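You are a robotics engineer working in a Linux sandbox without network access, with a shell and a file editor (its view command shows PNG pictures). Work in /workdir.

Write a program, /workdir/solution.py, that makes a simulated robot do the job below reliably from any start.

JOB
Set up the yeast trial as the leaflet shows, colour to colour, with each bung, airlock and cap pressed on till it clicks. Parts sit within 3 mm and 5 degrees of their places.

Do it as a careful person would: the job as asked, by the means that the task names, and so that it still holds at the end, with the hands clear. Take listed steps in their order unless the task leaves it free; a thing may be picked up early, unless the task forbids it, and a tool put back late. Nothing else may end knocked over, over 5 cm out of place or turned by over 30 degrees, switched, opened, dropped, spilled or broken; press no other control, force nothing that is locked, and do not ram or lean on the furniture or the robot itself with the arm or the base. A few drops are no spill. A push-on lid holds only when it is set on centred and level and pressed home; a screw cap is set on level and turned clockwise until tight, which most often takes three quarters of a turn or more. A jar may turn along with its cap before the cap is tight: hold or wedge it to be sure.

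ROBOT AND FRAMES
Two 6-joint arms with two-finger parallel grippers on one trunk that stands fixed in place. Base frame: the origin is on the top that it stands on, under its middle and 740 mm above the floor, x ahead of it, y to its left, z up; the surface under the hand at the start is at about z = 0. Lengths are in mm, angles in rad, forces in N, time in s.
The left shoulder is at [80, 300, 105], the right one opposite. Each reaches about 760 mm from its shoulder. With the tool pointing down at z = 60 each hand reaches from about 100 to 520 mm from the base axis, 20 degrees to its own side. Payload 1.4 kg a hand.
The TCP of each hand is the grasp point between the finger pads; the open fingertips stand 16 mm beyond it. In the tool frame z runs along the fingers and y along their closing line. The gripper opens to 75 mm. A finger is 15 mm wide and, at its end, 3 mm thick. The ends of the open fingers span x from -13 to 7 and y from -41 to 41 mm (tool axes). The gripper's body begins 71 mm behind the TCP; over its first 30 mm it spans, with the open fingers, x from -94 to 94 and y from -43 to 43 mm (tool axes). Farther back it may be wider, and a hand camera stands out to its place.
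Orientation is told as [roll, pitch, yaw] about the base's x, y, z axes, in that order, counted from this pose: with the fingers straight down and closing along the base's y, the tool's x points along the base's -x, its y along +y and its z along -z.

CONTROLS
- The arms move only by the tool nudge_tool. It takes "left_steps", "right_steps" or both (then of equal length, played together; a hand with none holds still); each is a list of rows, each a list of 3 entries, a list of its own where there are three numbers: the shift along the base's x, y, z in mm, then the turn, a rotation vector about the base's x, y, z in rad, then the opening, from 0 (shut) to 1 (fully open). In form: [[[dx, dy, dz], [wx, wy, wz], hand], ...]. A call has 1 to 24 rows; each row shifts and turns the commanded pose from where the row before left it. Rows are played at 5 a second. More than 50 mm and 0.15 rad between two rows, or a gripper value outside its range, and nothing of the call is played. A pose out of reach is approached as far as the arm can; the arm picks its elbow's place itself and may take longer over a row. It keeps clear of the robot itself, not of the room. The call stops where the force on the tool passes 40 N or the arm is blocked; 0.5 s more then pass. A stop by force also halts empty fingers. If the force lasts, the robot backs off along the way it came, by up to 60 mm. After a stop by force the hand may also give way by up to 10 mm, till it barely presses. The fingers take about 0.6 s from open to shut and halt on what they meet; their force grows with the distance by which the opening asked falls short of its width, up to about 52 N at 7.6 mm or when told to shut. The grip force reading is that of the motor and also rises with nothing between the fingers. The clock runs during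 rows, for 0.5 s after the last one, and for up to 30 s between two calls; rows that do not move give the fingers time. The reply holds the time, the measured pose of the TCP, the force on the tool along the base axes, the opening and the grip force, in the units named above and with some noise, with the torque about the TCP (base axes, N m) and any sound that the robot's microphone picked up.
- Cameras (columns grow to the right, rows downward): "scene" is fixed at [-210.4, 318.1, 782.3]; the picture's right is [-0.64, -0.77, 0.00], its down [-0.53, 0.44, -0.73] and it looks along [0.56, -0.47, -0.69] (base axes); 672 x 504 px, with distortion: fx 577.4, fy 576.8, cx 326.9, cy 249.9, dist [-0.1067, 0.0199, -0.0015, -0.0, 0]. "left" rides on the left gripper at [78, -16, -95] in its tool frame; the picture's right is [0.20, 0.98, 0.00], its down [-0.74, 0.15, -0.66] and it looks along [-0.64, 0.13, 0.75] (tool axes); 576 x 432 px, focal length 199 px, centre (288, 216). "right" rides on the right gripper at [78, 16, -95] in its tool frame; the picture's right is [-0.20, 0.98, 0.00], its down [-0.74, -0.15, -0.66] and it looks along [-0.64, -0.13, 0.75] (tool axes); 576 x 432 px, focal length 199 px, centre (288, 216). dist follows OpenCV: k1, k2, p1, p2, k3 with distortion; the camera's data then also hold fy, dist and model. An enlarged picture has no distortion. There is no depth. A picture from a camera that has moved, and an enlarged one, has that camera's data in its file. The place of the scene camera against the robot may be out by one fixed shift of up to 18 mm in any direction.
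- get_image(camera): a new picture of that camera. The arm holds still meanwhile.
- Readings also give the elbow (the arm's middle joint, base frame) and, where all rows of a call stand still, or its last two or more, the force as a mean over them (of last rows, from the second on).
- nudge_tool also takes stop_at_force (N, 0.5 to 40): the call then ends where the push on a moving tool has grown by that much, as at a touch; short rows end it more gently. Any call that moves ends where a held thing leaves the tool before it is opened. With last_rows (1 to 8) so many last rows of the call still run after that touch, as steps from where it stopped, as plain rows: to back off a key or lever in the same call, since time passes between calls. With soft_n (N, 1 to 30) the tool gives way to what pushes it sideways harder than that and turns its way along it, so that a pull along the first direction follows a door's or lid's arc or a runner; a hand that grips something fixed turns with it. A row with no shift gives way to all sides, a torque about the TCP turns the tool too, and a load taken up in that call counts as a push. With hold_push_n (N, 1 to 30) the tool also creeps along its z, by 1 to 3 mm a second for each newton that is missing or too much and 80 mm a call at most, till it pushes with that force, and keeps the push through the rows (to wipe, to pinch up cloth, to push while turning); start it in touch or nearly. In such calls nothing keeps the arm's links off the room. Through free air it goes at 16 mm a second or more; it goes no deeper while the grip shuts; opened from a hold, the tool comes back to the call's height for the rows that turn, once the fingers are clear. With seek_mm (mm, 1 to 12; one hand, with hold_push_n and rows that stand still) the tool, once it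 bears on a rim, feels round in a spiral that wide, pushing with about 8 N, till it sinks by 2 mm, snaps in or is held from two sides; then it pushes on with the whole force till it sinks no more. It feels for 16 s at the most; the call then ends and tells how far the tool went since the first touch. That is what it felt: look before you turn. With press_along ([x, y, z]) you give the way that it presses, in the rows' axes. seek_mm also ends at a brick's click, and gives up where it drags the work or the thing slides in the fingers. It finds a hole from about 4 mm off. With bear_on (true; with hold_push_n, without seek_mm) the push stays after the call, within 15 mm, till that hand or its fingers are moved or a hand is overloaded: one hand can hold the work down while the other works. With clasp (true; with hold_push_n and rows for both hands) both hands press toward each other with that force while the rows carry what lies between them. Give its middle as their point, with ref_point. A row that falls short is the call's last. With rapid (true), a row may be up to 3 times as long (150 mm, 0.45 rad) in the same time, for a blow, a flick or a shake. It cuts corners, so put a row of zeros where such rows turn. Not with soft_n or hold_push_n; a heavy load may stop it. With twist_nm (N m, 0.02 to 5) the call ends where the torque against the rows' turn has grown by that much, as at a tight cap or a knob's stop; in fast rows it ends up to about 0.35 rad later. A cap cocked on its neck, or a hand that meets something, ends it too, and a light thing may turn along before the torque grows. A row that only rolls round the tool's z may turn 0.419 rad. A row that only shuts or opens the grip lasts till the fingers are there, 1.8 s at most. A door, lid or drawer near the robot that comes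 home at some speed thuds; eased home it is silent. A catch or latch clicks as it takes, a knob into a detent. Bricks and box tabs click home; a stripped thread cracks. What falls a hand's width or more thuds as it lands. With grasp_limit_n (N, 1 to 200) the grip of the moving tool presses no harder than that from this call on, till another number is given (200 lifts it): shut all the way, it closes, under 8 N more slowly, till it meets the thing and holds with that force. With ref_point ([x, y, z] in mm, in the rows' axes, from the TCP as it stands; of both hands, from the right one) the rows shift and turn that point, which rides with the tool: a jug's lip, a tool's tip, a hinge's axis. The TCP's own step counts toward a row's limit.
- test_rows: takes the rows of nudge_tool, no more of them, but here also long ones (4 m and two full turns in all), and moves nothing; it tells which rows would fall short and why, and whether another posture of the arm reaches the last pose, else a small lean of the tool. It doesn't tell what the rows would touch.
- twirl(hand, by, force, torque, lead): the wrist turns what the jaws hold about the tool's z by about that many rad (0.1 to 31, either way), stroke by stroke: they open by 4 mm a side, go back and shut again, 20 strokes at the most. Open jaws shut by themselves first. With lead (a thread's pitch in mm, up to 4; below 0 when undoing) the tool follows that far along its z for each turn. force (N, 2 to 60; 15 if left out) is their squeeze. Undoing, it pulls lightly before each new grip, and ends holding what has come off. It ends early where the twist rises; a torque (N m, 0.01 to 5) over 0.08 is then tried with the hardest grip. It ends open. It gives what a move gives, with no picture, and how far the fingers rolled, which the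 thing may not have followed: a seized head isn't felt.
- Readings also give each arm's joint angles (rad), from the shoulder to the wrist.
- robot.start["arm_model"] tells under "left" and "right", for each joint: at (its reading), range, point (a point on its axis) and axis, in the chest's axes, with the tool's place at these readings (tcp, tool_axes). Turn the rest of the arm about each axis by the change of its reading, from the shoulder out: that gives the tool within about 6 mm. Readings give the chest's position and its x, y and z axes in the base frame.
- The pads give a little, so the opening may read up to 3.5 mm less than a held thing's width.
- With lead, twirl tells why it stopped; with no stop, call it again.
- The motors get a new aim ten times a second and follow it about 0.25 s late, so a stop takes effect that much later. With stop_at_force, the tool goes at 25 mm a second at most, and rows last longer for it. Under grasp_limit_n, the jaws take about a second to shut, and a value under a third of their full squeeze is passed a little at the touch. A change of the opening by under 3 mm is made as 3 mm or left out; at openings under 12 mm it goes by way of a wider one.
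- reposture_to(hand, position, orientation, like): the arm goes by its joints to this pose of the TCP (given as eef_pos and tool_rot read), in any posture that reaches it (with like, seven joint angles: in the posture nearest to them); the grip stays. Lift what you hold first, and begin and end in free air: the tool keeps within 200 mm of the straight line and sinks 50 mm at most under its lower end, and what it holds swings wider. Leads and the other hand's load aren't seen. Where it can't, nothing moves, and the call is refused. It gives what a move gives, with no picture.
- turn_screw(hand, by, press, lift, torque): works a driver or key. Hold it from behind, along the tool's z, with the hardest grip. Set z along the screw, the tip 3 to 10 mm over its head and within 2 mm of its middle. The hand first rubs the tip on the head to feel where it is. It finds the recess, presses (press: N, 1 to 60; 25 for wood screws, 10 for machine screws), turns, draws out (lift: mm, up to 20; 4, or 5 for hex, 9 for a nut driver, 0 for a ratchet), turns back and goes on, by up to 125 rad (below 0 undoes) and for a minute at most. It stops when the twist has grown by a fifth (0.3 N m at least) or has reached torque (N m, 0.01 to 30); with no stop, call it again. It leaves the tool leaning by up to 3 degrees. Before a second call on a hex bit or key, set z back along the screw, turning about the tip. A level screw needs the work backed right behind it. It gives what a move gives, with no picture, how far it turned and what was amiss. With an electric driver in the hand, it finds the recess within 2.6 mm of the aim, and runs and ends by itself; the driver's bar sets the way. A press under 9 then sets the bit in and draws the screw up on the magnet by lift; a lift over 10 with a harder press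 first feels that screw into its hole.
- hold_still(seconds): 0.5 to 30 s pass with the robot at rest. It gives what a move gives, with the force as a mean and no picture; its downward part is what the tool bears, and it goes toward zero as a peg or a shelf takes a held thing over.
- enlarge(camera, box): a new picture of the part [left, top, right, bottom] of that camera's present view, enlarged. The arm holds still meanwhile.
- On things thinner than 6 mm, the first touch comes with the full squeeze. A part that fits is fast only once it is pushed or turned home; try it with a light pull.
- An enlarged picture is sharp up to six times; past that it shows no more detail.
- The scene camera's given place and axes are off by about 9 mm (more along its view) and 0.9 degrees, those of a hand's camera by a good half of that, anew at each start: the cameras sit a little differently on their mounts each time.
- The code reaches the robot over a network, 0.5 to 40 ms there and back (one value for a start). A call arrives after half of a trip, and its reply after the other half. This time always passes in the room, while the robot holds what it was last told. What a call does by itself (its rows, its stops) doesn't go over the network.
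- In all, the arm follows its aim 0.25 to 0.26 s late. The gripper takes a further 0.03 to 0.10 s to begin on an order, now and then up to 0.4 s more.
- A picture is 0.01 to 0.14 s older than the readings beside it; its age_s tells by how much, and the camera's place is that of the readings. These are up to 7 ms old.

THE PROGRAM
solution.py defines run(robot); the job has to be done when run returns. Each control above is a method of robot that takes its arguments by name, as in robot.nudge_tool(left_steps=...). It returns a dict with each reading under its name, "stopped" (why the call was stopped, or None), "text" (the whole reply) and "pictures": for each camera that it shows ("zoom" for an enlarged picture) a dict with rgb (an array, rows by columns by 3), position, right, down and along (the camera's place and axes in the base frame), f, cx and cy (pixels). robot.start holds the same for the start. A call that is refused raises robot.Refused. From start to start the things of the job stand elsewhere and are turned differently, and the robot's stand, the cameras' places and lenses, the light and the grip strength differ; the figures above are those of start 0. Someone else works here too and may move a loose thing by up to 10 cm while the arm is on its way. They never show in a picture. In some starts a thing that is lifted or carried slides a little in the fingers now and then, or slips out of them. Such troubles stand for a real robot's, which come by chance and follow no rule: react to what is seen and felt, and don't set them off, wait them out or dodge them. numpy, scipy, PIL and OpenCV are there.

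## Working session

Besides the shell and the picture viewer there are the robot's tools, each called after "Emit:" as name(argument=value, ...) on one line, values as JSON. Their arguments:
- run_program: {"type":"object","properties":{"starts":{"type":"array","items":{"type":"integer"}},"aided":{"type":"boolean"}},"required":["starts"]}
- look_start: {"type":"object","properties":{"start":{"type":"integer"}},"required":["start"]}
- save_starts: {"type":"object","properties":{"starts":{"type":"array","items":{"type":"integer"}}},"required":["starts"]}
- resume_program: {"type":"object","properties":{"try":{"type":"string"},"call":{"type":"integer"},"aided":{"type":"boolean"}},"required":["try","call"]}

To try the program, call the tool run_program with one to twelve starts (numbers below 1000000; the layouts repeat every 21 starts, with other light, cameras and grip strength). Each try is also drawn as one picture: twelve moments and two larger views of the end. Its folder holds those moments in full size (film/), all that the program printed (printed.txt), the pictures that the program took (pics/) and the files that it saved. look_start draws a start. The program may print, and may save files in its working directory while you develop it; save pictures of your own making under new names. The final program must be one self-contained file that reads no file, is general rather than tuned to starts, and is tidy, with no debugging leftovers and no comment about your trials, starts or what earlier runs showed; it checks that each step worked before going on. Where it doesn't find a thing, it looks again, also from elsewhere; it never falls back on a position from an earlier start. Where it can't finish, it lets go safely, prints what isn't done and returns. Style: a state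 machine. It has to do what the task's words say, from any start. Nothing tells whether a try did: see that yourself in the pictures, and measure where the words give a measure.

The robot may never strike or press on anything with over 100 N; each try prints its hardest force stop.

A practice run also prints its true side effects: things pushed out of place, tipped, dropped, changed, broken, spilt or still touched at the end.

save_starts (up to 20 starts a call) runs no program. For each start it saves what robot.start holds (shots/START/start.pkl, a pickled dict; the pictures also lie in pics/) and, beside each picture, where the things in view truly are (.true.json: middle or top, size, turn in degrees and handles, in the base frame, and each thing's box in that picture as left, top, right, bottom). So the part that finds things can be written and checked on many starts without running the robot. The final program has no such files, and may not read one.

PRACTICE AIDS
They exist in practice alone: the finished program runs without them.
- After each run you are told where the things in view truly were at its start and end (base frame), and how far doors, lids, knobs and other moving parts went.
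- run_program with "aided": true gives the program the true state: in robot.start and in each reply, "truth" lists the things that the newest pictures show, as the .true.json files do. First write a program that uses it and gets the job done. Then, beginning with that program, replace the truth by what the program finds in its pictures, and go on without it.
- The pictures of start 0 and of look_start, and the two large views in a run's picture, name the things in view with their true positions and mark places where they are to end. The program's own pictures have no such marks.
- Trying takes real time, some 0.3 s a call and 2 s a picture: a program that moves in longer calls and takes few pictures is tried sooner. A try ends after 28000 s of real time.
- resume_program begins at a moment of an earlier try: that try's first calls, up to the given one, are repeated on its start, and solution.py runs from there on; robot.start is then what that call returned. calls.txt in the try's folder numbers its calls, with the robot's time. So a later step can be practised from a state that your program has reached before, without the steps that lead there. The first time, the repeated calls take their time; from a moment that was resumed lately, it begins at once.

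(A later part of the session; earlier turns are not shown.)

Emit:
run_program(starts=[147,148,151,152,154,155,157,159,161,162,164,166], aided=true)

```text
start 147: the program ran to its end; ended at 986 s after 550 calls; force stops 0; side effects: none; picture: runs/032_start147/film.png
truly, at the start (base frame, mm): red trial bottle middle [459.0, -103.0, 64.0], turned -155.0 degrees; yellow trial bottle middle [185.0, -106.0, 64.0], turned 137.0 degrees; blue trial bottle middle [488.0, 103.0, 64.0], turned 128.0 degrees; red bung middle [247.0, 100.0, 14.0], turned 168.0 degrees; red airlock middle [212.0, -272.0, 17.0], turned -2.0 degrees; red dust cap middle [480.0, -287.0, 8.0], turned -167.0 degrees; yellow bung middle [656.0, 113.0, 14.0], turned -74.0 degrees; yellow airlock middle [251.0, -398.0, 17.0], turned -98.0 degrees; yellow dust cap middle [516.0, -564.0, 8.0], turned 90.0 degrees; blue bung middle [485.0, 15.0, 14.0], turned -36.0 degrees; blue airlock middle [125.0, -527.0, 17.0], turned -154.0 degrees; blue dust cap middle [141.0, -388.0, 8.0], turned 52.0 degrees; airlock stand middle [450.0, -490.0, 14.0], turned -90.0 degrees; leaflet middle [657.0, -184.0, 133.0], turned -84.0 degrees
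truly, at the end (base frame, mm): red trial bottle middle [371.0, -105.0, 72.0], turned -165.0 degrees; yellow trial bottle middle [370.0, -200.0, 72.0], turned 57.0 degrees; blue trial bottle middle [369.0, -294.0, 72.0], turned 28.0 degrees; red bung middle [371.0, -105.0, 136.0], turned 105.0 degrees; red dust cap middle [371.0, -105.0, 211.0], turned -180.0 degrees; yellow bung middle [370.0, -200.0, 136.0], turned -123.0 degrees; yellow dust cap middle [370.0, -200.0, 211.0], turned 138.0 degrees; blue bung middle [369.0, -294.0, 136.0], turned -152.0 degrees; blue airlock middle [369.0, -294.0, 170.0], turned -148.0 degrees; blue dust cap middle [369.0, -294.0, 211.0], turned 67.0 degrees
APPROACH: the blue cap is not where it was
The yeast trial is set up.
home 12 snaps 9 troubles 1 calls 550 t 986.0

start 148: the program ran to its end; ended at 921 s after 505 calls; force stops 0; side effects: none; picture: runs/032_start148/film.png
truly, at the start (base frame, mm): red trial bottle middle [516.0, 386.0, 64.0], turned -146.0 degrees; yellow trial bottle middle [497.0, 33.0, 64.0], turned -107.0 degrees; blue trial bottle middle [170.0, 42.0, 64.0], turned 61.0 degrees; red bung middle [423.0, 197.0, 14.0], turned -18.0 degrees; red airlock middle [379.0, -209.0, 17.0], turned -94.0 degrees; red dust cap middle [217.0, -69.0, 8.0], turned 32.0 degrees; yellow bung middle [320.0, 320.0, 14.0], turned 117.0 degrees; yellow dust cap middle [492.0, -137.0, 8.0], turned -133.0 degrees; blue bung middle [241.0, 343.0, 14.0], turned 56.0 degrees; blue airlock middle [372.0, -285.0, 17.0], turned -60.0 degrees; blue dust cap middle [578.0, -441.0, 8.0], turned -72.0 degrees; airlock stand middle [450.0, -290.0, 14.0], turned -90.0 degrees; leaflet middle [650.0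, -23.0, 133.0], turned -90.0 degrees
truly, at the end (base frame, mm): red trial bottle middle [371.0, 96.0, 72.0], turned 126.0 degrees; yellow trial bottle middle [371.0, 0.0, 72.0], turned -95.0 degrees; blue trial bottle middle [369.0, -96.0, 72.0], turned 36.0 degrees; red bung middle [371.0, 96.0, 136.0], turned -54.0 degrees; red airlock middle [371.0, 96.0, 170.0], turned 45.0 degrees; red dust cap middle [371.0, 96.0, 211.0], turned 53.0 degrees; yellow bung middle [371.0, 0.0, 136.0], turned -5.0 degrees; yellow airlock middle [371.0, 0.0, 170.0], turned 174.0 degrees; yellow dust cap middle [371.0, 1.0, 211.0], turned -104.0 degrees; blue bung middle [369.0, -96.0, 136.0], turned 36.0 degrees; blue airlock middle [369.0, -96.0, 170.0], turned 91.0 degrees; blue dust cap middle [369.0, -96.0, 211.0], turned -31.0 degrees
LINE_UP: the blue bung is not to be seen
The yeast trial is set up.
home 12 snaps 9 troubles 1 calls 505 t 920.6

start 151: the program ran to its end; ended at 1174 s after 650 calls; force stops 0; side effects: none; picture: runs/032_start151/film.png
truly, at the start (base frame, mm): red trial bottle middle [473.0, 71.0, 64.0], turned 106.0 degrees; yellow trial bottle middle [254.0, -142.0, 64.0], turned -173.0 degrees; blue trial bottle middle [587.0, 127.0, 64.0], turned 90.0 degrees; red bung middle [280.0, 86.0, 14.0], turned -132.0 degrees; red airlock middle [358.0, -511.0, 17.0], turned -36.0 degrees; red dust cap middle [592.0, -502.0, 8.0], turned 40.0 degrees; yellow bung middle [260.0, -303.0, 14.0], turned -50.0 degrees; yellow airlock middle [264.0, -406.0, 17.0], turned -106.0 degrees; yellow dust cap middle [380.0, -407.0, 8.0], turned -58.0 degrees; blue bung middle [507.0, -153.0, 14.0], turned 39.0 degrees; blue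 airlock middle [482.0, -318.0, 17.0], turned -34.0 degrees; blue dust cap middle [218.0, -608.0, 8.0], turned 121.0 degrees; airlock stand middle [450.0, -490.0, 14.0], turned -90.0 degrees; leaflet middle [674.0, -200.0, 133.0], turned -90.0 degrees
truly, at the end (base frame, mm): red trial bottle middle [369.0, -103.0, 72.0], turned -19.0 degrees; yellow trial bottle middle [371.0, -199.0, 72.0], turned 116.0 degrees; blue trial bottle middle [371.0, -294.0, 72.0], turned 3.0 degrees; red bung middle [369.0, -103.0, 136.0], turned 71.0 degrees; red airlock middle [369.0, -103.0, 170.0], turned 17.0 degrees; red dust cap middle [368.0, -103.0, 211.0], turned 92.0 degrees; yellow bung middle [371.0, -199.0, 136.0], turned -154.0 degrees; yellow airlock middle [371.0, -199.0, 170.0], turned 157.0 degrees; yellow dust cap middle [371.0, -199.0, 211.0], turned 13.0 degrees; blue bung middle [371.0, -294.0, 136.0], turned -177.0 degrees; blue airlock middle [371.0, -294.0, 170.0], turned -123.0 degrees; blue dust cap middle [371.0, -294.0, 211.0], turned -44.0 degrees
APPROACH: the red airlock is not where it was
APPROACH: the blue cap is not where it was
The yeast trial is set up.
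home 12 snaps 9 troubles 2 calls 650 t 1173.9

start 152: the program ran to its end; ended at 1153 s after 610 calls; force stops 1, the hardest at 40 N; side effects: none; picture: runs/032_start152/film.png
truly, at the start (base frame, mm): red trial bottle middle [242.0, 81.0, 64.0], turned -156.0 degrees; yellow trial bottle middle [276.0, -174.0, 64.0], turned -104.0 degrees; blue trial bottle middle [494.0, -267.0, 64.0], turned 122.0 degrees; red bung middle [506.0, -44.0, 14.0], turned -30.0 degrees; red airlock middle [382.0, -431.0, 17.0], turned -131.0 degrees; red dust cap middle [306.0, -539.0, 8.0], turned -110.0 degrees; yellow airlock middle [266.0, -626.0, 17.0], turned 3.0 degrees; yellow dust cap middle [543.0, -469.0, 8.0], turned 6.0 degrees; blue bung middle [414.0, 66.0, 14.0], turned 160.0 degrees; blue airlock middle [239.0, -410.0, 17.0], turned 16.0 degrees; blue dust cap middle [194.0, -213.0, 8.0], turned -83.0 degrees; airlock stand middle [450.0, -490.0, 14.0], turned -90.0 degrees
truly, at the end (base frame, mm): red trial bottle middle [371.0, -104.0, 72.0], turned 116.0 degrees; yellow trial bottle middle [371.0, -199.0, 72.0], turned -119.0 degrees; blue trial bottle middle [371.0, -294.0, 72.0], turned 105.0 degrees; red bung middle [371.0, -104.0, 136.0], turned -64.0 degrees; red airlock middle [370.0, -104.0, 170.0], turned 172.0 degrees; red dust cap middle [370.0, -104.0, 212.0], turned -104.0 degrees; yellow bung middle [727.0, 140.0, 16.0], turned 102.0 degrees; yellow airlock middle [266.0, -626.0, 17.0], turned 3.0 degrees; yellow dust cap middle [535.0, -538.0, 8.0], turned 5.0 degrees; blue bung middle [371.0, -293.0, 136.0], turned 105.0 degrees; blue airlock middle [371.0, -293.0, 170.0], turned -151.0 degrees; blue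 dust cap middle [371.0, -293.0, 211.0], turned 157.0 degrees; airlock stand middle [451.0, -490.0, 14.0], turned -90.0 degrees
LIFT: the blue bottle did not come away
CARRY: the left arm was stopped on its way
APPROACH: the left arm cannot reach there
APPROACH: the yellow cap is not where it was
CARRY: the right arm was stopped on its way
RECOVER: the blue cap is not between the fingers
Not in place: yellow bung, yellow airlock, yellow cap
home 9 snaps 6 troubles 6 calls 610 t 1153.1

start 154: the program ran to its end; ended at 911 s after 482 calls; force stops 0; side effects: none; picture: runs/032_start154/film.png
truly, at the start (base frame, mm): red trial bottle middle [283.0, 92.0, 64.0], turned -55.0 degrees; yellow trial bottle middle [577.0, 169.0, 64.0], turned -106.0 degrees; blue trial bottle middle [478.0, -13.0, 64.0], turned -9.0 degrees; red bung middle [583.0, 81.0, 14.0], turned -158.0 degrees; red airlock middle [224.0, -328.0, 17.0], turned -113.0 degrees; red dust cap middle [498.0, -630.0, 8.0], turned 2.0 degrees; yellow bung middle [255.0, -175.0, 14.0], turned 75.0 degrees; yellow airlock middle [161.0, -453.0, 17.0], turned -104.0 degrees; yellow dust cap middle [269.0, -365.0, 8.0], turned 69.0 degrees; blue bung middle [422.0, 110.0, 14.0], turned 40.0 degrees; blue airlock middle [360.0, -480.0, 17.0], turned -128.0 degrees; blue dust cap middle [534.0, -504.0, 8.0], turned 139.0 degrees; airlock stand middle [450.0, -490.0, 14.0], turned -90.0 degrees; leaflet middle [671.0, -238.0, 133.0], turned -89.0 degrees
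truly, at the end (base frame, mm): red trial bottle middle [371.0, -104.0, 72.0], turned -97.0 degrees; yellow trial bottle middle [369.0, -200.0, 72.0], turned 137.0 degrees; blue trial bottle middle [371.0, -294.0, 72.0], turned -84.0 degrees; red bung middle [371.0, -104.0, 136.0], turned 173.0 degrees; red airlock middle [371.0, -104.0, 170.0], turned -15.0 degrees; red dust cap middle [371.0, -104.0, 211.0], turned 66.0 degrees; yellow bung middle [369.0, -200.0, 136.0], turned -43.0 degrees; yellow airlock middle [369.0, -200.0, 170.0], turned 169.0 degrees; yellow dust cap middle [369.0, -200.0, 211.0], turned 18.0 degrees; blue bung middle [371.0, -294.0, 136.0], turned -84.0 degrees; blue airlock middle [371.0, -294.0, 170.0], turned 147.0 degrees; blue dust cap middle [371.0, -294.0, 211.0], turned 168.0 degrees; airlock stand middle [450.0, -490.0, 14.0], turned -90.0 degrees
APPROACH: the red airlock is not where it was
The yeast trial is set up.
home 12 snaps 9 troubles 1 calls 482 t 910.6

start 155: the program ran to its end; ended at 1870 s after 879 calls; force stops 0; side effects: none; picture: runs/032_start155/film.png
truly, at the start (base frame, mm): red trial bottle middle [164.0, 26.0, 64.0], turned -115.0 degrees; yellow trial bottle middle [-3.0, 165.0, 64.0], turned -108.0 degrees; blue trial bottle middle [357.0, -39.0, 64.0], turned 169.0 degrees; red bung middle [80.0, -75.0, 14.0], turned -41.0 degrees; red airlock middle [498.0, 200.0, 17.0], turned 139.0 degrees; red dust cap middle [755.0, 243.0, 8.0], turned -24.0 degrees; yellow bung middle [250.0, -140.0, 14.0], turned 160.0 degrees; yellow airlock middle [716.0, -58.0, 17.0], turned 124.0 degrees; yellow dust cap middle [473.0, -41.0, 8.0], turned -65.0 degrees; blue bung middle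 [333.0, 226.0, 14.0], turned 130.0 degrees; blue airlock middle [415.0, -131.0, 17.0], turned -22.0 degrees; blue dust cap middle [572.0, -34.0, 8.0], turned -148.0 degrees; leaflet middle [403.0, 374.0, 133.0], turned 1.0 degrees; airlock stand middle [690.0, 150.0, 14.0], turned 0.0 degrees
truly, at the end (base frame, mm): red trial bottle middle [305.0, 69.0, 72.0], turned -171.0 degrees; yellow trial bottle middle [399.0, 72.0, 72.0], turned 139.0 degrees; blue trial bottle middle [495.0, 71.0, 72.0], turned 119.0 degrees; red bung middle [305.0, 69.0, 136.0], turned -171.0 degrees; red airlock middle [304.0, 69.0, 170.0], turned 156.0 degrees; red dust cap middle [304.0, 69.0, 211.0], turned 8.0 degrees; yellow bung middle [399.0, 72.0, 136.0], turned 139.0 degrees; yellow airlock middle [399.0, 72.0, 170.0], turned -123.0 degrees; yellow dust cap middle [399.0, 72.0, 211.0], turned -70.0 degrees; blue bung middle [495.0, 71.0, 136.0], turned 29.0 degrees; blue airlock middle [495.0, 71.0, 170.0], turned 84.0 degrees; blue dust cap middle [572.0, -34.0, 8.0], turned -148.0 degrees; leaflet middle [403.0, 374.0, 133.0], turned 1.0 degrees
GRIP: the left hand met something
GRIP: the fingers missed the blue cap
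GRIP: the fingers missed the blue cap
LIFT: the blue cap is not between the fingers
GRIP: the fingers missed the blue cap
GRIP: the left hand met something
GRIP: the left hand met something
GRIP: the fingers missed the blue cap
GRIP: the left hand met something
Not in place: blue cap
home 11 snaps 8 troubles 9 calls 879 t 1870.3

start 157: the program ran to its end; ended at 1251 s after 687 calls; force stops 4, the hardest at 55 N; side effects: none; picture: runs/032_start157/film.png
truly, at the start (base frame, mm): red trial bottle middle [491.0, -70.0, 64.0], turned -23.0 degrees; yellow trial bottle middle [407.0, 65.0, 64.0], turned 142.0 degrees; blue trial bottle middle [209.0, -161.0, 64.0], turned -105.0 degrees; red bung middle [363.0, 197.0, 14.0], turned 11.0 degrees; red airlock middle [302.0, -344.0, 17.0], turned 115.0 degrees; red dust cap middle [309.0, -559.0, 8.0], turned 111.0 degrees; yellow bung middle [511.0, -150.0, 14.0], turned 45.0 degrees; yellow airlock middle [397.0, -663.0, 17.0], turned 85.0 degrees; yellow dust cap middle [201.0, -243.0, 8.0], turned 40.0 degrees; blue bung middle [484.0, 60.0, 14.0], turned 14.0 degrees; blue airlock middle [536.0, -469.0, 17.0], turned -107.0 degrees; blue dust cap middle [165.0, -376.0, 8.0], turned 36.0 degrees; airlock stand middle [450.0, -490.0, 14.0], turned -90.0 degrees
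truly, at the end (base frame, mm): red trial bottle middle [369.0, -105.0, 72.0], turned -68.0 degrees; yellow trial bottle middle [370.0, -200.0, 72.0], turned 44.0 degrees; blue trial bottle middle [361.0, -286.0, 77.0], turned -164.0 degrees; red bung middle [369.0, -105.0, 136.0], turned -68.0 degrees; red airlock middle [369.0, -105.0, 170.0], turned 167.0 degrees; red dust cap middle [369.0, -105.0, 211.0], turned 153.0 degrees; yellow bung middle [370.0, -200.0, 136.0], turned -46.0 degrees; yellow airlock middle [370.0, -200.0, 170.0], turned 157.0 degrees; yellow dust cap middle [370.0, -200.0, 211.0], turned 101.0 degrees; blue bung middle [349.0, -274.0, 140.0], turned -76.0 degrees; blue airlock middle [341.0, -267.0, 173.0], turned -131.0 degrees; blue dust cap middle [165.0, -376.0, 8.0], turned 36.0 degrees
GRIP: the fingers missed the blue cap
GRIP: the right hand met something
GRIP: the fingers missed the blue cap
GRIP: the fingers missed the blue cap
GRIP: the right arm cannot reach there
APPROACH: the right arm cannot reach there
APPROACH: the right arm cannot reach there
GRIP: the right arm cannot reach there
APPROACH: the right arm finds no free way
LINE_UP: the yellow cap cannot be lined up
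GRIP: the fingers missed the blue cap
Not in place: blue cap
home 11 snaps 8 troubles 11 calls 687 t 1251.4

start 159: the program ran to its end; ended at 898 s after 484 calls; force stops 0; side effects: none; picture: runs/032_start159/film.png
truly, at the start (base frame, mm): red trial bottle middle [331.0, 31.0, 64.0], turned -38.0 degrees; yellow trial bottle middle [480.0, -86.0, 64.0], turned 168.0 degrees; blue trial bottle middle [304.0, 136.0, 64.0], turned -135.0 degrees; red bung middle [254.0, -40.0, 14.0], turned 5.0 degrees; red airlock middle [343.0, -649.0, 17.0], turned 17.0 degrees; red dust cap middle [471.0, -287.0, 8.0], turned -90.0 degrees; yellow bung middle [251.0, -356.0, 14.0], turned 16.0 degrees; yellow airlock middle [365.0, -438.0, 17.0], turned 46.0 degrees; yellow dust cap middle [532.0, -444.0, 8.0], turned -54.0 degrees; blue bung middle [190.0, 57.0, 14.0], turned 60.0 degrees; blue airlock middle [173.0, -524.0, 17.0], turned -59.0 degrees; blue dust cap middle [460.0, -348.0, 8.0], turned -10.0 degrees; airlock stand middle [450.0, -490.0, 14.0], turned -90.0 degrees; leaflet middle [650.0, -168.0, 133.0], turned -91.0 degrees
truly, at the end (base frame, mm): red trial bottle middle [371.0, -104.0, 72.0], turned -58.0 degrees; yellow trial bottle middle [371.0, -199.0, 72.0], turned 122.0 degrees; blue trial bottle middle [372.0, -293.0, 72.0], turned 134.0 degrees; red bung middle [371.0, -104.0, 136.0], turned -58.0 degrees; red airlock middle [371.0, -104.0, 170.0], turned -176.0 degrees; red dust cap middle [371.0, -104.0, 211.0], turned -152.0 degrees; yellow bung middle [371.0, -199.0, 136.0], turned -58.0 degrees; yellow airlock middle [371.0, -199.0, 170.0], turned 155.0 degrees; yellow dust cap middle [371.0, -199.0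, 211.0], turned -21.0 degrees; blue bung middle [372.0, -293.0, 136.0], turned -46.0 degrees; blue airlock middle [372.0, -293.0, 170.0], turned -128.0 degrees; blue dust cap middle [372.0, -293.0, 211.0], turned -16.0 degrees
The yeast trial is set up.
home 12 snaps 9 troubles 0 calls 484 t 898.5

start 161: the program ran to its end; ended at 1224 s after 695 calls; force stops 3, the hardest at 83 N; side effects: none; picture: runs/032_start161/film.png
truly, at the start (base frame, mm): red trial bottle middle [296.0, -161.0, 64.0], turned 119.0 degrees; yellow trial bottle middle [655.0, 77.0, 64.0], turned 174.0 degrees; blue trial bottle middle [534.0, 64.0, 64.0], turned 16.0 degrees; red bung middle [249.0, 87.0, 14.0], turned -175.0 degrees; red airlock middle [517.0, -496.0, 17.0], turned 91.0 degrees; red dust cap middle [383.0, -691.0, 8.0], turned -47.0 degrees; yellow bung middle [368.0, 51.0, 14.0], turned -174.0 degrees; yellow airlock middle [203.0, -571.0, 17.0], turned 147.0 degrees; yellow dust cap middle [111.0, -434.0, 8.0], turned -124.0 degrees; blue bung middle [391.0, 172.0, 14.0], turned 131.0 degrees; blue airlock middle [228.0, -286.0, 17.0], turned 118.0 degrees; blue dust cap middle [492.0, -248.0, 8.0], turned 13.0 degrees; airlock stand middle [450.0, -490.0, 14.0], turned -90.0 degrees; leaflet middle [657.0, -204.0, 133.0], turned -85.0 degrees
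truly, at the end (base frame, mm): red trial bottle middle [369.0, -105.0, 72.0], turned 83.0 degrees; yellow trial bottle middle [371.0, -200.0, 72.0], turned -170.0 degrees; blue trial bottle middle [369.0, -296.0, 72.0], turned -76.0 degrees; red bung middle [369.0, -105.0, 136.0], turned 83.0 degrees; red airlock middle [369.0, -105.0, 170.0], turned 178.0 degrees; red dust cap middle [369.0, -105.0, 211.0], turned 24.0 degrees; yellow bung middle [371.0, -200.0, 136.0], turned 100.0 degrees; yellow airlock middle [371.0, -200.0, 170.0], turned 160.0 degrees; yellow dust cap middle [111.0, -434.0, 8.0], turned -124.0 degrees; blue bung middle [369.0, -296.0, 136.0], turned 14.0 degrees; blue airlock middle [369.0, -296.0, 170.0], turned 147.0 degrees; blue dust cap middle [369.0, -295.0, 211.0], turned -50.0 degrees; airlock stand middle [450.0, -490.0, 14.0], turned -90.0 degrees
GRIP: the fingers missed the yellow cap
GRIP: the fingers missed the yellow cap
GRIP: the fingers missed the yellow cap
GRIP: the fingers missed the yellow cap
GRIP: the fingers missed the yellow cap
SEARCH: the right arm was stopped on its way
Not in place: yellow cap
home 11 snaps 8 troubles 6 calls 695 t 1224.5

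start 162: the program ran to its end; ended at 955 s after 523 calls; force stops 0; side effects: none; picture: runs/032_start162/film.png
truly, at the start (base frame, mm): red trial bottle middle [382.0, 121.0, 64.0], turned 53.0 degrees; yellow trial bottle middle [499.0, 16.0, 64.0], turned -35.0 degrees; blue trial bottle middle [90.0, 95.0, 64.0], turned -171.0 degrees; red bung middle [485.0, -84.0, 14.0], turned 169.0 degrees; red airlock middle [286.0, -535.0, 17.0], turned -96.0 degrees; red dust cap middle [522.0, -316.0, 8.0], turned -24.0 degrees; yellow bung middle [250.0, 108.0, 14.0], turned -163.0 degrees; yellow airlock middle [315.0, -423.0, 17.0], turned 96.0 degrees; yellow dust cap middle [170.0, -329.0, 8.0], turned -2.0 degrees; blue bung middle [241.0, 3.0, 14.0], turned -45.0 degrees; blue airlock middle [522.0, -439.0, 17.0], turned 101.0 degrees; blue dust cap middle [510.0, -230.0, 8.0], turned 176.0 degrees; airlock stand middle [450.0, -490.0, 14.0], turned -90.0 degrees
truly, at the end (base frame, mm): red trial bottle middle [372.0, -103.0, 72.0], turned 14.0 degrees; yellow trial bottle middle [370.0, -199.0, 72.0], turned -91.0 degrees; blue trial bottle middle [372.0, -294.0, 72.0], turned 101.0 degrees; red bung middle [372.0, -103.0, 136.0], turned 104.0 degrees; red airlock middle [372.0, -103.0, 170.0], turned -171.0 degrees; red dust cap middle [372.0, -103.0, 211.0], turned -7.0 degrees; yellow bung middle [370.0, -199.0, 136.0], turned 90.0 degrees; yellow airlock middle [370.0, -199.0, 170.0], turned 161.0 degrees; yellow dust cap middle [370.0, -199.0, 211.0], turned 29.0 degrees; blue bung middle [372.0, -294.0, 136.0], turned -169.0 degrees; blue airlock middle [372.0, -294.0, 170.0], turned -143.0 degrees; blue dust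 cap middle [371.0, -294.0, 211.0], turned 123.0 degrees; airlock stand middle [450.0, -490.0, 14.0], turned -90.0 degrees
GRIP: the fingers missed the yellow cap
The yeast trial is set up.
home 12 snaps 9 troubles 1 calls 523 t 954.9

start 164: the program ran to its end; ended at 1013 s after 497 calls; force stops 0; side effects: none; picture: runs/032_start164/film.png
truly, at the start (base frame, mm): red trial bottle middle [131.0, -61.0, 64.0], turned 109.0 degrees; yellow trial bottle middle [579.0, 97.0, 64.0], turned 177.0 degrees; blue trial bottle middle [368.0, 166.0, 64.0], turned -6.0 degrees; red bung middle [232.0, 38.0, 14.0], turned 144.0 degrees; red airlock middle [280.0, -604.0, 17.0], turned -176.0 degrees; red dust cap middle [383.0, -652.0, 8.0], turned -35.0 degrees; yellow bung middle [367.0, 36.0, 14.0], turned -126.0 degrees; yellow airlock middle [253.0, -433.0, 17.0], turned -41.0 degrees; yellow dust cap middle [153.0, -538.0, 8.0], turned -28.0 degrees; blue bung middle [79.0, 133.0, 14.0], turned 152.0 degrees; blue airlock middle [435.0, -264.0, 17.0], turned 62.0 degrees; blue dust cap middle [197.0, -175.0, 8.0], turned -37.0 degrees; airlock stand middle [400.0, -490.0, 14.0], turned -90.0 degrees; leaflet middle [629.0, -173.0, 133.0], turned -89.0 degrees
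truly, at the end (base frame, mm): red trial bottle middle [319.0, -104.0, 72.0], turned 67.0 degrees; yellow trial bottle middle [319.0, -200.0, 72.0], turned 166.0 degrees; blue trial bottle middle [320.0, -293.0, 72.0], turned -104.0 degrees; red bung middle [319.0, -104.0, 136.0], turned 67.0 degrees; red airlock middle [319.0, -104.0, 170.0], turned 172.0 degrees; red dust cap middle [319.0, -104.0, 211.0], turned 42.0 degrees; yellow bung middle [319.0, -200.0, 136.0], turned 166.0 degrees; yellow airlock middle [319.0, -199.0, 170.0], turned 148.0 degrees; yellow dust cap middle [319.0, -199.0, 211.0], turned -6.0 degrees; blue bung middle [320.0, -293.0, 136.0], turned -14.0 degrees; blue airlock middle [320.0, -294.0, 170.0], turned -130.0 degrees; blue dust cap middle [320.0, -294.0, 211.0], turned -8.0 degrees; airlock stand middle [400.0, -490.0, 14.0], turned -90.0 degrees
The yeast trial is set up.
home 12 snaps 9 troubles 0 calls 497 t 1012.5

start 166: the simulator could not run this start; take another
```

```bash
cd /workdir && ls m x tmp | head -100 && wc -l m/*.py && cat lz && ls runs | tail -15
```

```text
m:
a_head.py
b_arm.py
c_things.py
d_view.py
da_wire.py
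e_calib.py
f_find.py
g_plan.py
h_robot.py
i_survey.py
j_grasp.py
k_job.py

tmp:
a.png
b.png
c.png
d1.py
d2.py
d3.py
dv.py
e.py
e1.py
e2.py
e3.py
ed.py
fake.py
fake_128.txt
fake_135.txt
fake_137.txt
fake_139.txt
fake_142.txt
fake_144.txt
fake_145.txt
fake_3.txt
fake_6.txt
fl.py
fr.py
j1.py
j2.py
j3.py
j4.py
j5.py
k1.py
k2.py
lay.py
m_bak1
m_bak2
m_bak3
m_bak4
m_bak5
m_bak6
m_bak7
map.py
mask.png
mo.png
mo1.png
ms.py
ms1.pkl
ms2.pkl
ms_r.py
mv.py
o1.txt
o2.txt
p1.out
p1.py
plot.py
q.py
q1.py
q10.py
q2.py
q3.py
q4.py
q5.py
q6.py
q7.py
q8.py
q9.py
r1.py
r2.py
rt.py
sh.py
sl.py
sv.py
sv_107_24.txt
sv_107_44.txt
sv_113_24.txt
sv_113_44.txt
sv_114_24.txt
sv_114_44.txt
sv_116_24.txt
sv_116_44.txt
sv_118_24.txt
sv_118_44.txt
sv_121_24.txt
sv_121_44.txt
sv_123_24.txt
sv_123_44.txt
sv_128_24.txt
   100 m/a_head.py
   192 m/b_arm.py
   155 m/c_things.py
   171 m/d_view.py
   118 m/da_wire.py
   148 m/e_calib.py
   221 m/f_find.py
   195 m/g_plan.py
   163 m/h_robot.py
    89 m/i_survey.py
   233 m/j_grasp.py
   447 m/k_job.py
  2232 total
#!/bin/bash
# lz RUN from to [exclude] : compact log
./lg $1 $2 $3 "settle|CHOOSE|APPROACH| GRIP|stance${4:+|$4}" ${5:-210} | sed 's/T0://g; s/\.0,/,/g; s/\.0\]/]/g; s/\[ */[/g; s/  */ /g; s/measure/m/; s/\.0 \[/ [/g; s/^\[\([0-9]*\) [0-9]*s\]/\1/'
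031_start139
031_start142
031_start144
031_start145
032_start147
032_start148
032_start151
032_start152
032_start154
032_start155
032_start157
032_start159
032_start161
032_start162
032_start164
```

```bash
cd /workdir && cat m/k_job.py
```

```text
# ---------------------------------------------------------------- the job

# How far a part may be from where it is expected: along, and about, the base's or the tool's axes.
AT_REST = np.array([5, 5, 2, 1.5 * DEG, 1.5 * DEG, 6 * DEG])
IN_HAND = np.array([4, 1.2, 4, 1.5 * DEG, 8 * DEG, 1.5 * DEG])
IN_STACK = np.array([3, 3, 2, 0.4 * DEG, 0.4 * DEG, 0])
JUST_SET = np.array([3, 3, 4, 4 * DEG, 4 * DEG, 0])
TUMBLED = np.array([5, 5, 4, 7 * DEG, 7 * DEG, 7 * DEG])
TRIES = 9      # for each part
SEARCHES = 5   # for each part
TROUBLES = 30  # in all


class Sighting(Enum):
    SEEN = auto()
    HIDDEN = auto()
    ABSENT = auto()


class State(Enum):
    SURVEY = auto()
    CHOOSE = auto()
    APPROACH = auto()
    GRIP = auto()
    LIFT = auto()
    LOOSEN = auto()
    CARRY = auto()
    LINE_UP = auto()
    INSERT = auto()
    PRESS = auto()
    TWIST = auto()
    SET_DOWN = auto()
    RELEASE = auto()
    CHECK = auto()
    SEARCH = auto()
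    RECOVER = auto()
    LET_GO = auto()
    FINISH = auto()
    DONE = auto()


class Job:
    """The state machine. Each state is the method of its name, and gives the next state."""

    def __init__(self, robot):
        self.rig = Rig(robot)
        self.world = self.rig.world
        self.arm = self.rig.arms[0]
        self.part = self.move = self.target = self.lag = None
        self.snaps = 0  # how many had been heard when the part came to its seat
        self.tries, self.last_seen = Counter(), {}
        self.vetted = set()  # the parts that can stay where they are till their turn comes

    def run(self):
        state = State.SURVEY
        while state is not State.DONE:
            log(state.name, self.part or '')  # DEV
            try:
                state = getattr(self, state.name.lower())()
            except (Trouble, ValueError) as trouble:
                log('TROUBLE', trouble if isinstance(trouble, Trouble) else traceback.format_exc())  # DEV
                print(f'{state.name}: {trouble}')
                self.tries['troubles'] += 1
                self.world.setbacks[str(self.part)] += 1
                state = State.FINISH if state is State.SURVEY else State.RECOVER

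    # ------------------------------------------------------------ helpers

    @property
    def support(self):
        return self.world.support(self.part)

    @property
    def width(self):
        return self.move.take.width

    def snapped(self):
        return self.rig.snaps > self.snaps

    def measure(self, part, spread, axes=np.eye(3), may_flip=False):
        """Looks closely at a part, and corrects its pose if it is seen."""
        blockers = [each for thing in self.world.things.values()
                    if thing is not part and thing.kind != 'leaflet'
                    for each in thing.solids(2 * (thing.kind not in KINDS))]
        view = self.rig.zoom(self.arm, apply(part.pose, rings(*sum(part.shape.profile, []))))
        if not view:
            return Sighting.HIDDEN
        pose, edges = align(part, view, spread, axes, blockers)
        if may_flip:
            flip, flip_edges = align(part.flipped(), view, spread, axes, blockers)
            pose, edges = (flip, flip_edges) if flip_edges > edges + 0.1 else (pose, edges)
        colour, in_sight = coloured_share(part, pose, view, blockers), wireframe(part, pose, view, blockers)[2]
        shot('m', part, view, pose, edges, blockers)  # DEV
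        log('   measure', part, edges, colour, in_sight, ctr(part, pose), 'd', difference(part.pose, pose)[:3], tr(part))  # DEV
        if np.greater_equal((edges, colour), part.shape.shown).all():
            part.pose = pose
            return Sighting.SEEN
        return Sighting.HIDDEN if in_sight < 0.45 else Sighting.ABSENT

    def holding(self):
        return 0.55 * self.width < self.arm.width < self.width + 4

    def check_grasp(self):
        """Makes sure that the part is in the hand, and sees how it lies there."""
        arm, part = self.arm, self.part
        if not self.holding():
            raise Trouble(f'the {part} is not between the fingers')
        sighting = self.measure(part, IN_HAND, arm.tool()[:3, :3])
        if sighting is not Sighting.SEEN:
            sighting = self.measure(part, 2 * IN_HAND, arm.tool()[:3, :3])
        arm.grasp = inverse(part.pose) @ arm.tool()
        if sighting is Sighting.ABSENT and self.move.role != 'leave':
            raise Trouble(f'the {part} lies askew in the hand')

    def sight(self):
        """Looks at a support that may have moved, and aims anew. Tells whether the seat is sure."""
        sure = self.part.kind == 'bottle' or self.measure(self.support, IN_STACK) is Sighting.SEEN
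        self.aim()
        log('   line', self.part.pose[:3, 3] - self.target[:3, 3], lean(inverse(self.target) @ self.part.pose) / DEG, tr(self.part), tr(self.support))  # DEV
        return sure

    def aim(self):
        """Aims at the seat; a bottle that has met the rim of its well tries along a spiral."""
        misses = self.tries[f'blocked {self.part}'] * (self.part.kind == 'bottle') % 8
        aside = turn(2, 2.4 * misses) @ shift(2.6 * np.sqrt(misses), 0, 0)
        self.target = respun(self.world.seat(self.part) @ aside, self.part.pose)

    def stance(self, pose, role):
        """The best way to bring the held part to a pose, or None."""
        grasp = self.arm.grasp[None]
        choices = Grasps(grasp, grasp, np.zeros(1), self.width)
        return Stances(self.world, self.arm, self.part, pose, role, choices).cheapest()

    def misalignment(self):
        """How far the held part is off its seat's axis, with two degrees counted as a millimetre."""
        off = inverse(self.target) @ self.part.pose
        return max(length(off[:2, 3]), lean(off) / (2 * DEG))

    def over_target(self, height):
        return self.target @ shift(0, 0, height)

    def sink_to(self, height):
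        """Lowers the held part along its seat's axis. Tells how far it stays above this height."""
        def excess():
            return self.part.pose[2, 3] - self.over_target(height)[2, 3]

        free = self.rig.creep(self.arm, -max(excess(), 0) * self.target[:3, 2])
        miss = difference(self.over_target(height), self.part.pose)  # DEV
        log('   in', height, miss[:3], miss[3:] / DEG, 'F', self.arm.force, 'w', self.arm.width, tr(self.part), tr(self.support))  # DEV
        return excess() if free else np.inf

    def withdraw(self, least=-4):
        """Takes the hand straight away, as far as it has this room. Tells whether nothing held it up."""
        arm = self.arm
        way, room = self.world.way_out(arm, arm.tool(), arm.width, self.world.obstacles(arm),
                                       arm.held and (arm.held, arm.grasp))
        tools = [shift(step * way) @ arm.tool()
                 for step in STEPS_OFF[np.logical_and.accumulate(room > least)]]
        return not tools or self.rig.follow(arm, arm.solve(np.array(tools)))

    def lose(self, part):
        self.last_seen[str(part)] = part.middle * (1, 1, 0)
        self.world.things.pop(str(part), None)

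    def plan(self):
        """The next move, keeping to the leaflet's order of the kinds of parts; or None."""
        world = self.world
        loose = [part for part in world.parts() if not part.home and self.tries[str(part)] < TRIES]
        for part in loose:
            if part not in self.vetted and (move := plan_ahead(world, part)):
                self.tries[str(part)] += move.part is not part
                return move
            self.vetted.add(part)
        for kind, planner in itertools.product(KINDS, (plan_seating, plan_detour, plan_clearing)):
            due = [part for part in loose if part.kind == kind and world.support(part)
                   and (kind == 'bottle' or world.support(part).home)]
            if move := cheapest(planner(world, part) for part in due):
                return move
        return None

    # ------------------------------------------------------------ states

    def survey(self):
        Survey(self.rig).run()
        save_state(self, 'state.pkl')  # DEV
        for thing in self.world.things.values(): log(thing, ctr(thing), tr(thing))  # DEV
        return State.CHOOSE

    def choose(self):
        world = self.world
        save_state(self, f'state{LOG[1]}.pkl')  # DEV
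        if self.tries['troubles'] > TROUBLES:
            return State.FINISH
        if any(self.tries[f'search {colour} {kind}'] < SEARCHES for kind, colour in world.missing()):
            return State.SEARCH
        world.doubt = 0
        move = self.plan()
        if not move or self.tries[str(move.part)] >= TRIES:
            return State.FINISH
        self.move, self.part, self.arm, self.snaps = move, move.part, move.take.arm, self.rig.snaps
        self.tries.update({str(move.part): 1, f'{move.role} {move.part}': 1})
        self.tries['line-ups'] = self.tries['recoveries'] = 0
        self.vetted.discard(move.part)
        grasp = move.take.grasp  # DEV
        log('   move', self.part, self.arm.name, move.role, move.cost, 'w', self.width, 'h', grasp[2, 3], 'tilt', np.arctan2(length(grasp[:2, 2]) * np.sign(grasp[2, 0] * -1), -grasp[2, 2]) / DEG, self.arm.solve(move.take.tool) / DEG, move.goal[:2, 3])  # DEV
        return State.APPROACH

    def approach(self):
        """Brings the hand near to the part, and sees from there where exactly it is."""
        rig, arm, part, take, role = self.rig, self.arm, self.part, self.move.take, self.move.role
        rig.park(self.world.other(arm))
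        arm.opening = take.opening
        rig.travel(arm, arm.solve(shift(STAND_OFF * take.way) @ take.tool))
        planned, grasp = part.pose, inverse(part.pose) @ take.tool
        usual = min(lean(planned), abs(lean(planned) - np.pi / 2 * (part.kind == 'airlock'))) < 3 * DEG
        spread = JUST_SET if role == 'refit' else AT_REST if usual else TUMBLED
        for share, may_flip in ((0.9, part.kind != 'bottle'), (0.45, False)):
            rig.glide(arm, shift(share * STAND_OFF * take.way) @ part.pose @ grasp)
            if self.measure(part, spread, may_flip=may_flip) is Sighting.ABSENT:
                self.lose(part)
                raise Trouble(f'the {part} is not where it was')
            if role != 'refit' and lean(inverse(planned) @ part.pose) > 10 * DEG:
                return State.CHOOSE
        take.tool = part.pose @ grasp
        return State.GRIP

    def grip(self):
        rig, arm, part, take = self.rig, self.arm, self.part, self.move.take
        rig.settle(arm, take.tool, take.way)
        rig.set_fingers(arm, 0, grasp_limit_n=part.shape.squeeze)
        log('   grip', arm.width, rig.reply[arm.name + '_gripper_force'], arm.force)  # DEV
        if not self.holding():
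            raise Trouble(f'the fingers missed the {part}')
        arm.held, arm.grasp = part, take.grasp @ inverse(take.tool) @ arm.tool()
        part.pose = arm.tool() @ inverse(arm.grasp)
        if self.move.role != 'refit':
            return State.LIFT
        self.aim()
        return State.INSERT if self.tries[f'refit {part}'] % 3 else State.LOOSEN

    def lift(self):
        if not self.withdraw():
            raise Trouble(f'the {self.part} did not come away')
        self.check_grasp()
        return State.CARRY

    def loosen(self):
        """Draws a part that has not snapped off its seat, unless the support rises with it."""
        rig, arm, part, support = self.rig, self.arm, self.part, self.support
        start, standing = arm.tool(), support.pose
        rig.glide(arm, shift(12 * UP) @ start, 3)
        rise, stayed = arm.tool()[2, 3] - start[2, 3], part.kind == 'bottle'
        if not stayed:
            support.pose = shift(rise / 2 * UP) @ standing
            self.measure(support, JUST_SET + (0, 0, 2, 0, 0, 0))
            stayed, support.pose = support.pose[2, 3] - standing[2, 3] < rise / 3, standing
        if stayed:
            rig.glide(arm, self.over_target(part.shape.sinks + HOVER + 6) @ arm.grasp, 4)
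            return State.LINE_UP
        rig.glide(arm, start, 3)
        return State.INSERT

    def carry(self):
        arm, part, move = self.arm, self.part, self.move
        stance = self.stance(move.goal, move.role)
        if stance is None:
            raise Trouble(f'the {part} cannot be put there the way it is held')
        self.target = stance.tool @ inverse(arm.grasp)
        rise = HOVER + STROKE + part.shape.sinks * (move.role == 'seat')
        log('   stance', stance.cost, arm.solve(stance.tool) / DEG)  # DEV
        self.rig.travel(arm, arm.solve(shift(rise * UP) @ stance.tool))
        return State.LINE_UP if move.role == 'seat' else State.SET_DOWN

    def line_up(self):
        """Brings the part's lower end just over its seat, and looks after each stroke."""
        rig, arm, sinks = self.rig, self.arm, self.part.shape.sinks
        self.tries['line-ups'] += 1
        seen = False
        self.check_grasp()
        rig.glide(arm, self.over_target(sinks + HOVER + STROKE / 2) @ arm.grasp, 4)
        for k, gain in enumerate((1, 1, 1, 0.6, 0.6, 0.6, 0.6, 0.6, 0.6)):
            rig.stroke(arm, self.over_target(sinks + (HOVER / 2 if k else HOVER)), gain=gain)
            seen |= self.sight()
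            if k > 2 and not seen:
                raise Trouble(f'the {self.support} is not to be seen')
            if k and seen and self.misalignment() < 0.7 + 0.15 * k:
                self.check_grasp()
                if self.misalignment() < 1.0 + 0.15 * k:
                    return State.INSERT
        raise Trouble(f'the {self.part} cannot be lined up')

    def insert(self):
        """Lowers the part into or onto its seat, till it is about to be gripped there."""
        arm, shape = self.arm, self.part.shape
        self.snaps = self.rig.snaps
        stages = sorted({max(shape.sinks - 10, shape.catch + 3), shape.catch + 3}, reverse=True)
        if any(self.sink_to(height) > 4.5 for height in stages):
            self.tries[f'blocked {self.part}'] += 1
            self.rig.glide(arm, self.over_target(shape.sinks + HOVER + 6) @ arm.grasp, 4)
            if self.tries['line-ups'] >= 4:
                raise Trouble(f'the {self.part} does not go in')
            return State.LINE_UP
        if shape.force:
            self.rig.set_fingers(arm, 0, grasp_limit_n=shape.clench)
        self.lag = arm.lag()
        if np.isinf(self.sink_to(shape.catch * bool(shape.twist))) or not shape.force:
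            return State.RELEASE
        return State.TWIST if shape.twist else State.PRESS

    def twist(self):
        """Twists the part to and fro half way in, so that it finds a turn in which it is gripped."""
        arm, axis, start = self.arm, shift(self.target[:3, 3]), self.arm.tool()
        solids = self.world.obstacles(arm, [self.support])
        turns = np.arange(0, self.part.shape.twist + DEG, 5 * DEG)
        postures = arm.solve(axis @ turn(2, -turns) @ inverse(axis) @ start)
        free = (leeway(postures) > 0.03) & (self.world.clearance(arm, postures, arm.width, solids) > 3)
        postures = postures[np.logical_and.accumulate(free)]
        for stretch in (postures[1:], postures[-2:-6:-1]):
            if len(stretch) and not self.rig.follow(arm, stretch):
                return State.RELEASE
            off = difference(arm.tool(stretch[-1]), arm.tool())  # DEV
            log('   twist', len(stretch), 'off', off[:3], off[3:] / DEG, 'F', arm.force, 'w', arm.width, tr(self.part), tr(self.support))  # DEV
        self.lag = arm.lag()
        return State.PRESS

    def press(self):
        """Pushes harder and harder till the part snaps home."""
        arm, part = self.arm, self.part
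        home = shift((self.target[2, 3] - part.pose[2, 3]) * UP) @ arm.tool()
        for share in (0.25, 0.5, 0.75, 1.0):
            if self.snapped() or part.pose[2, 3] < self.target[2, 3] - 8:
                break
            free = self.rig.bear(arm, home, share * part.shape.force, self.lag)
            off = difference(home, arm.tool())  # DEV
            log('   push', arm.push, 'off', off[:3], off[3:] / DEG, 'F', arm.force, 'w', arm.width, tr(part), tr(self.support))  # DEV
            if not free:
                break
        return State.RELEASE

    def set_down(self):
        self.check_grasp()
        self.rig.glide(self.arm, shift(HOVER * UP) @ self.target @ self.arm.grasp, 4)
        self.rig.creep(self.arm, self.target[:3, 3] - self.part.pose[:3, 3] - UP)
        return State.RELEASE

    def release(self):
        rig, arm, part = self.rig, self.arm, self.part
        if arm.push:
            rig.bear(arm, arm.tool(), 0, self.lag)
        arm.held = None
        rig.set_fingers(arm, self.width + NARROW_GAP)
        short = self.move.role != 'leave' and not self.snapped()
        part.pose = self.over_target(short * part.shape.catch / 2)
        self.withdraw()
        return State.CHECK

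    def check(self):
        """Sees whether the part lies where it was put, and whether it is home."""
        part, seating = self.part, self.move.role != 'leave'
        part.home = seating and self.snapped()
        sighting = self.measure(part, IN_STACK if part.home else JUST_SET if seating else AT_REST)
        if seating and part.kind == 'bottle':
            part.home = sighting is not Sighting.ABSENT and self.world.gap(part) < 5
        elif seating and not part.home:
            self.measure(self.support, IN_STACK)
        if seating: log('   check', (inverse(self.world.seat(part)) @ part.pose)[:3, 3], self.world.gap(part), self.snapped(), part.home)  # DEV
        return State.CHOOSE

    def recover(self):
        """Frees the hand after trouble: it puts down what it still holds, or opens, and rises."""
        arm, part = self.arm, self.part
        self.tries['recoveries'] += 1
        if self.tries['recoveries'] > 4:
            return State.LET_GO
        if arm.push:
            return State.RELEASE
        if not (arm.held and self.holding()):
            return State.LET_GO
        self.move = replace(self.move, role='leave')
        self.withdraw()
        self.check_grasp()
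        places = [pose for pose in resting_places(self.world, part)
                  if length(pose[:2, 3] - self.move.goal[:2, 3]) > 1]
        for pose in places:
            if self.stance(pose, 'leave'):
                self.move = replace(self.move, goal=pose)
                return State.CARRY
        return State.LET_GO

    def let_go(self):
        """Opens the hand and takes it away; what it holds is first lowered till it touches."""
        rig, arm, part = self.rig, self.arm, self.part
        arm.push = 0
        with suppress(Trouble):
            if arm.held and self.holding():
                rig.glide(arm, shift(-resting_height(part.shape, part.pose) * UP) @ arm.tool(), 4,
                          stop_at_force=15)
        with suppress(Trouble):
            if arm.opening == 0:
                arm.held = None
                self.lose(part)
                rig.set_fingers(arm, self.width + WIDE_GAP)
            for least in (-4, 5, 5):
                if least < 0 or arm.tool()[2, 3] < 150:
                    self.withdraw(least)
        return State.CHOOSE

    def search(self):
        """Looks for a missing part, in widening circles round the place where it was last seen."""
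        rig, world = self.rig, self.world
        kind, colour = min(world.missing(), key=lambda each: self.tries[f'search {each[1]} {each[0]}'])
        name, views = f'{colour} {kind}', []
        world.doubt = world.missing_height()
        table = table_grid(40).reshape(-1, 3)
        away = length(table - self.last_seen.get(name, np.zeros(3)))
        self.tries[f'search {name}'] += 1
        for circle, (radius, count) in enumerate(((110, 3), (300, 5), (2000, 10))):
            targets = table[away < radius]
            for arm in world.arms:
                own = targets[targets[:, 1] * arm.side > 0]
                if len(own) >= len(targets) / 3:
                    views += rig.tour(arm, own, count, 220)
            found = [each for usual in (True, False)
                     for each in find_parts(views, colour, [kind], world.things.values(), usual)]
            if found and circle >= min(self.tries[f'search {name}'] - 2, 2):
                _, world.things[name] = max(found, key=lambda each: each[0])
                log('   found', name, ctr(world.things[name]), tr(name))  # DEV
                return State.CHOOSE
        self.tries[f'search {name}'] += 2
        return State.CHOOSE

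    def finish(self):
        """Takes the hands clear, and tells what is not done."""
        for arm in self.world.arms:
            with suppress(Trouble):
                self.rig.park(arm)
        home = {str(part) for part in self.world.parts() if part.home}
        undone = [f'{colour} {kind}' for kind in KINDS for colour in COLOURS
                  if f'{colour} {kind}' not in home]
        print('Not in place: ' + ', '.join(undone) if undone else 'The yeast trial is set up.')
        return State.DONE


def run(robot):
    Job(robot).run()
```

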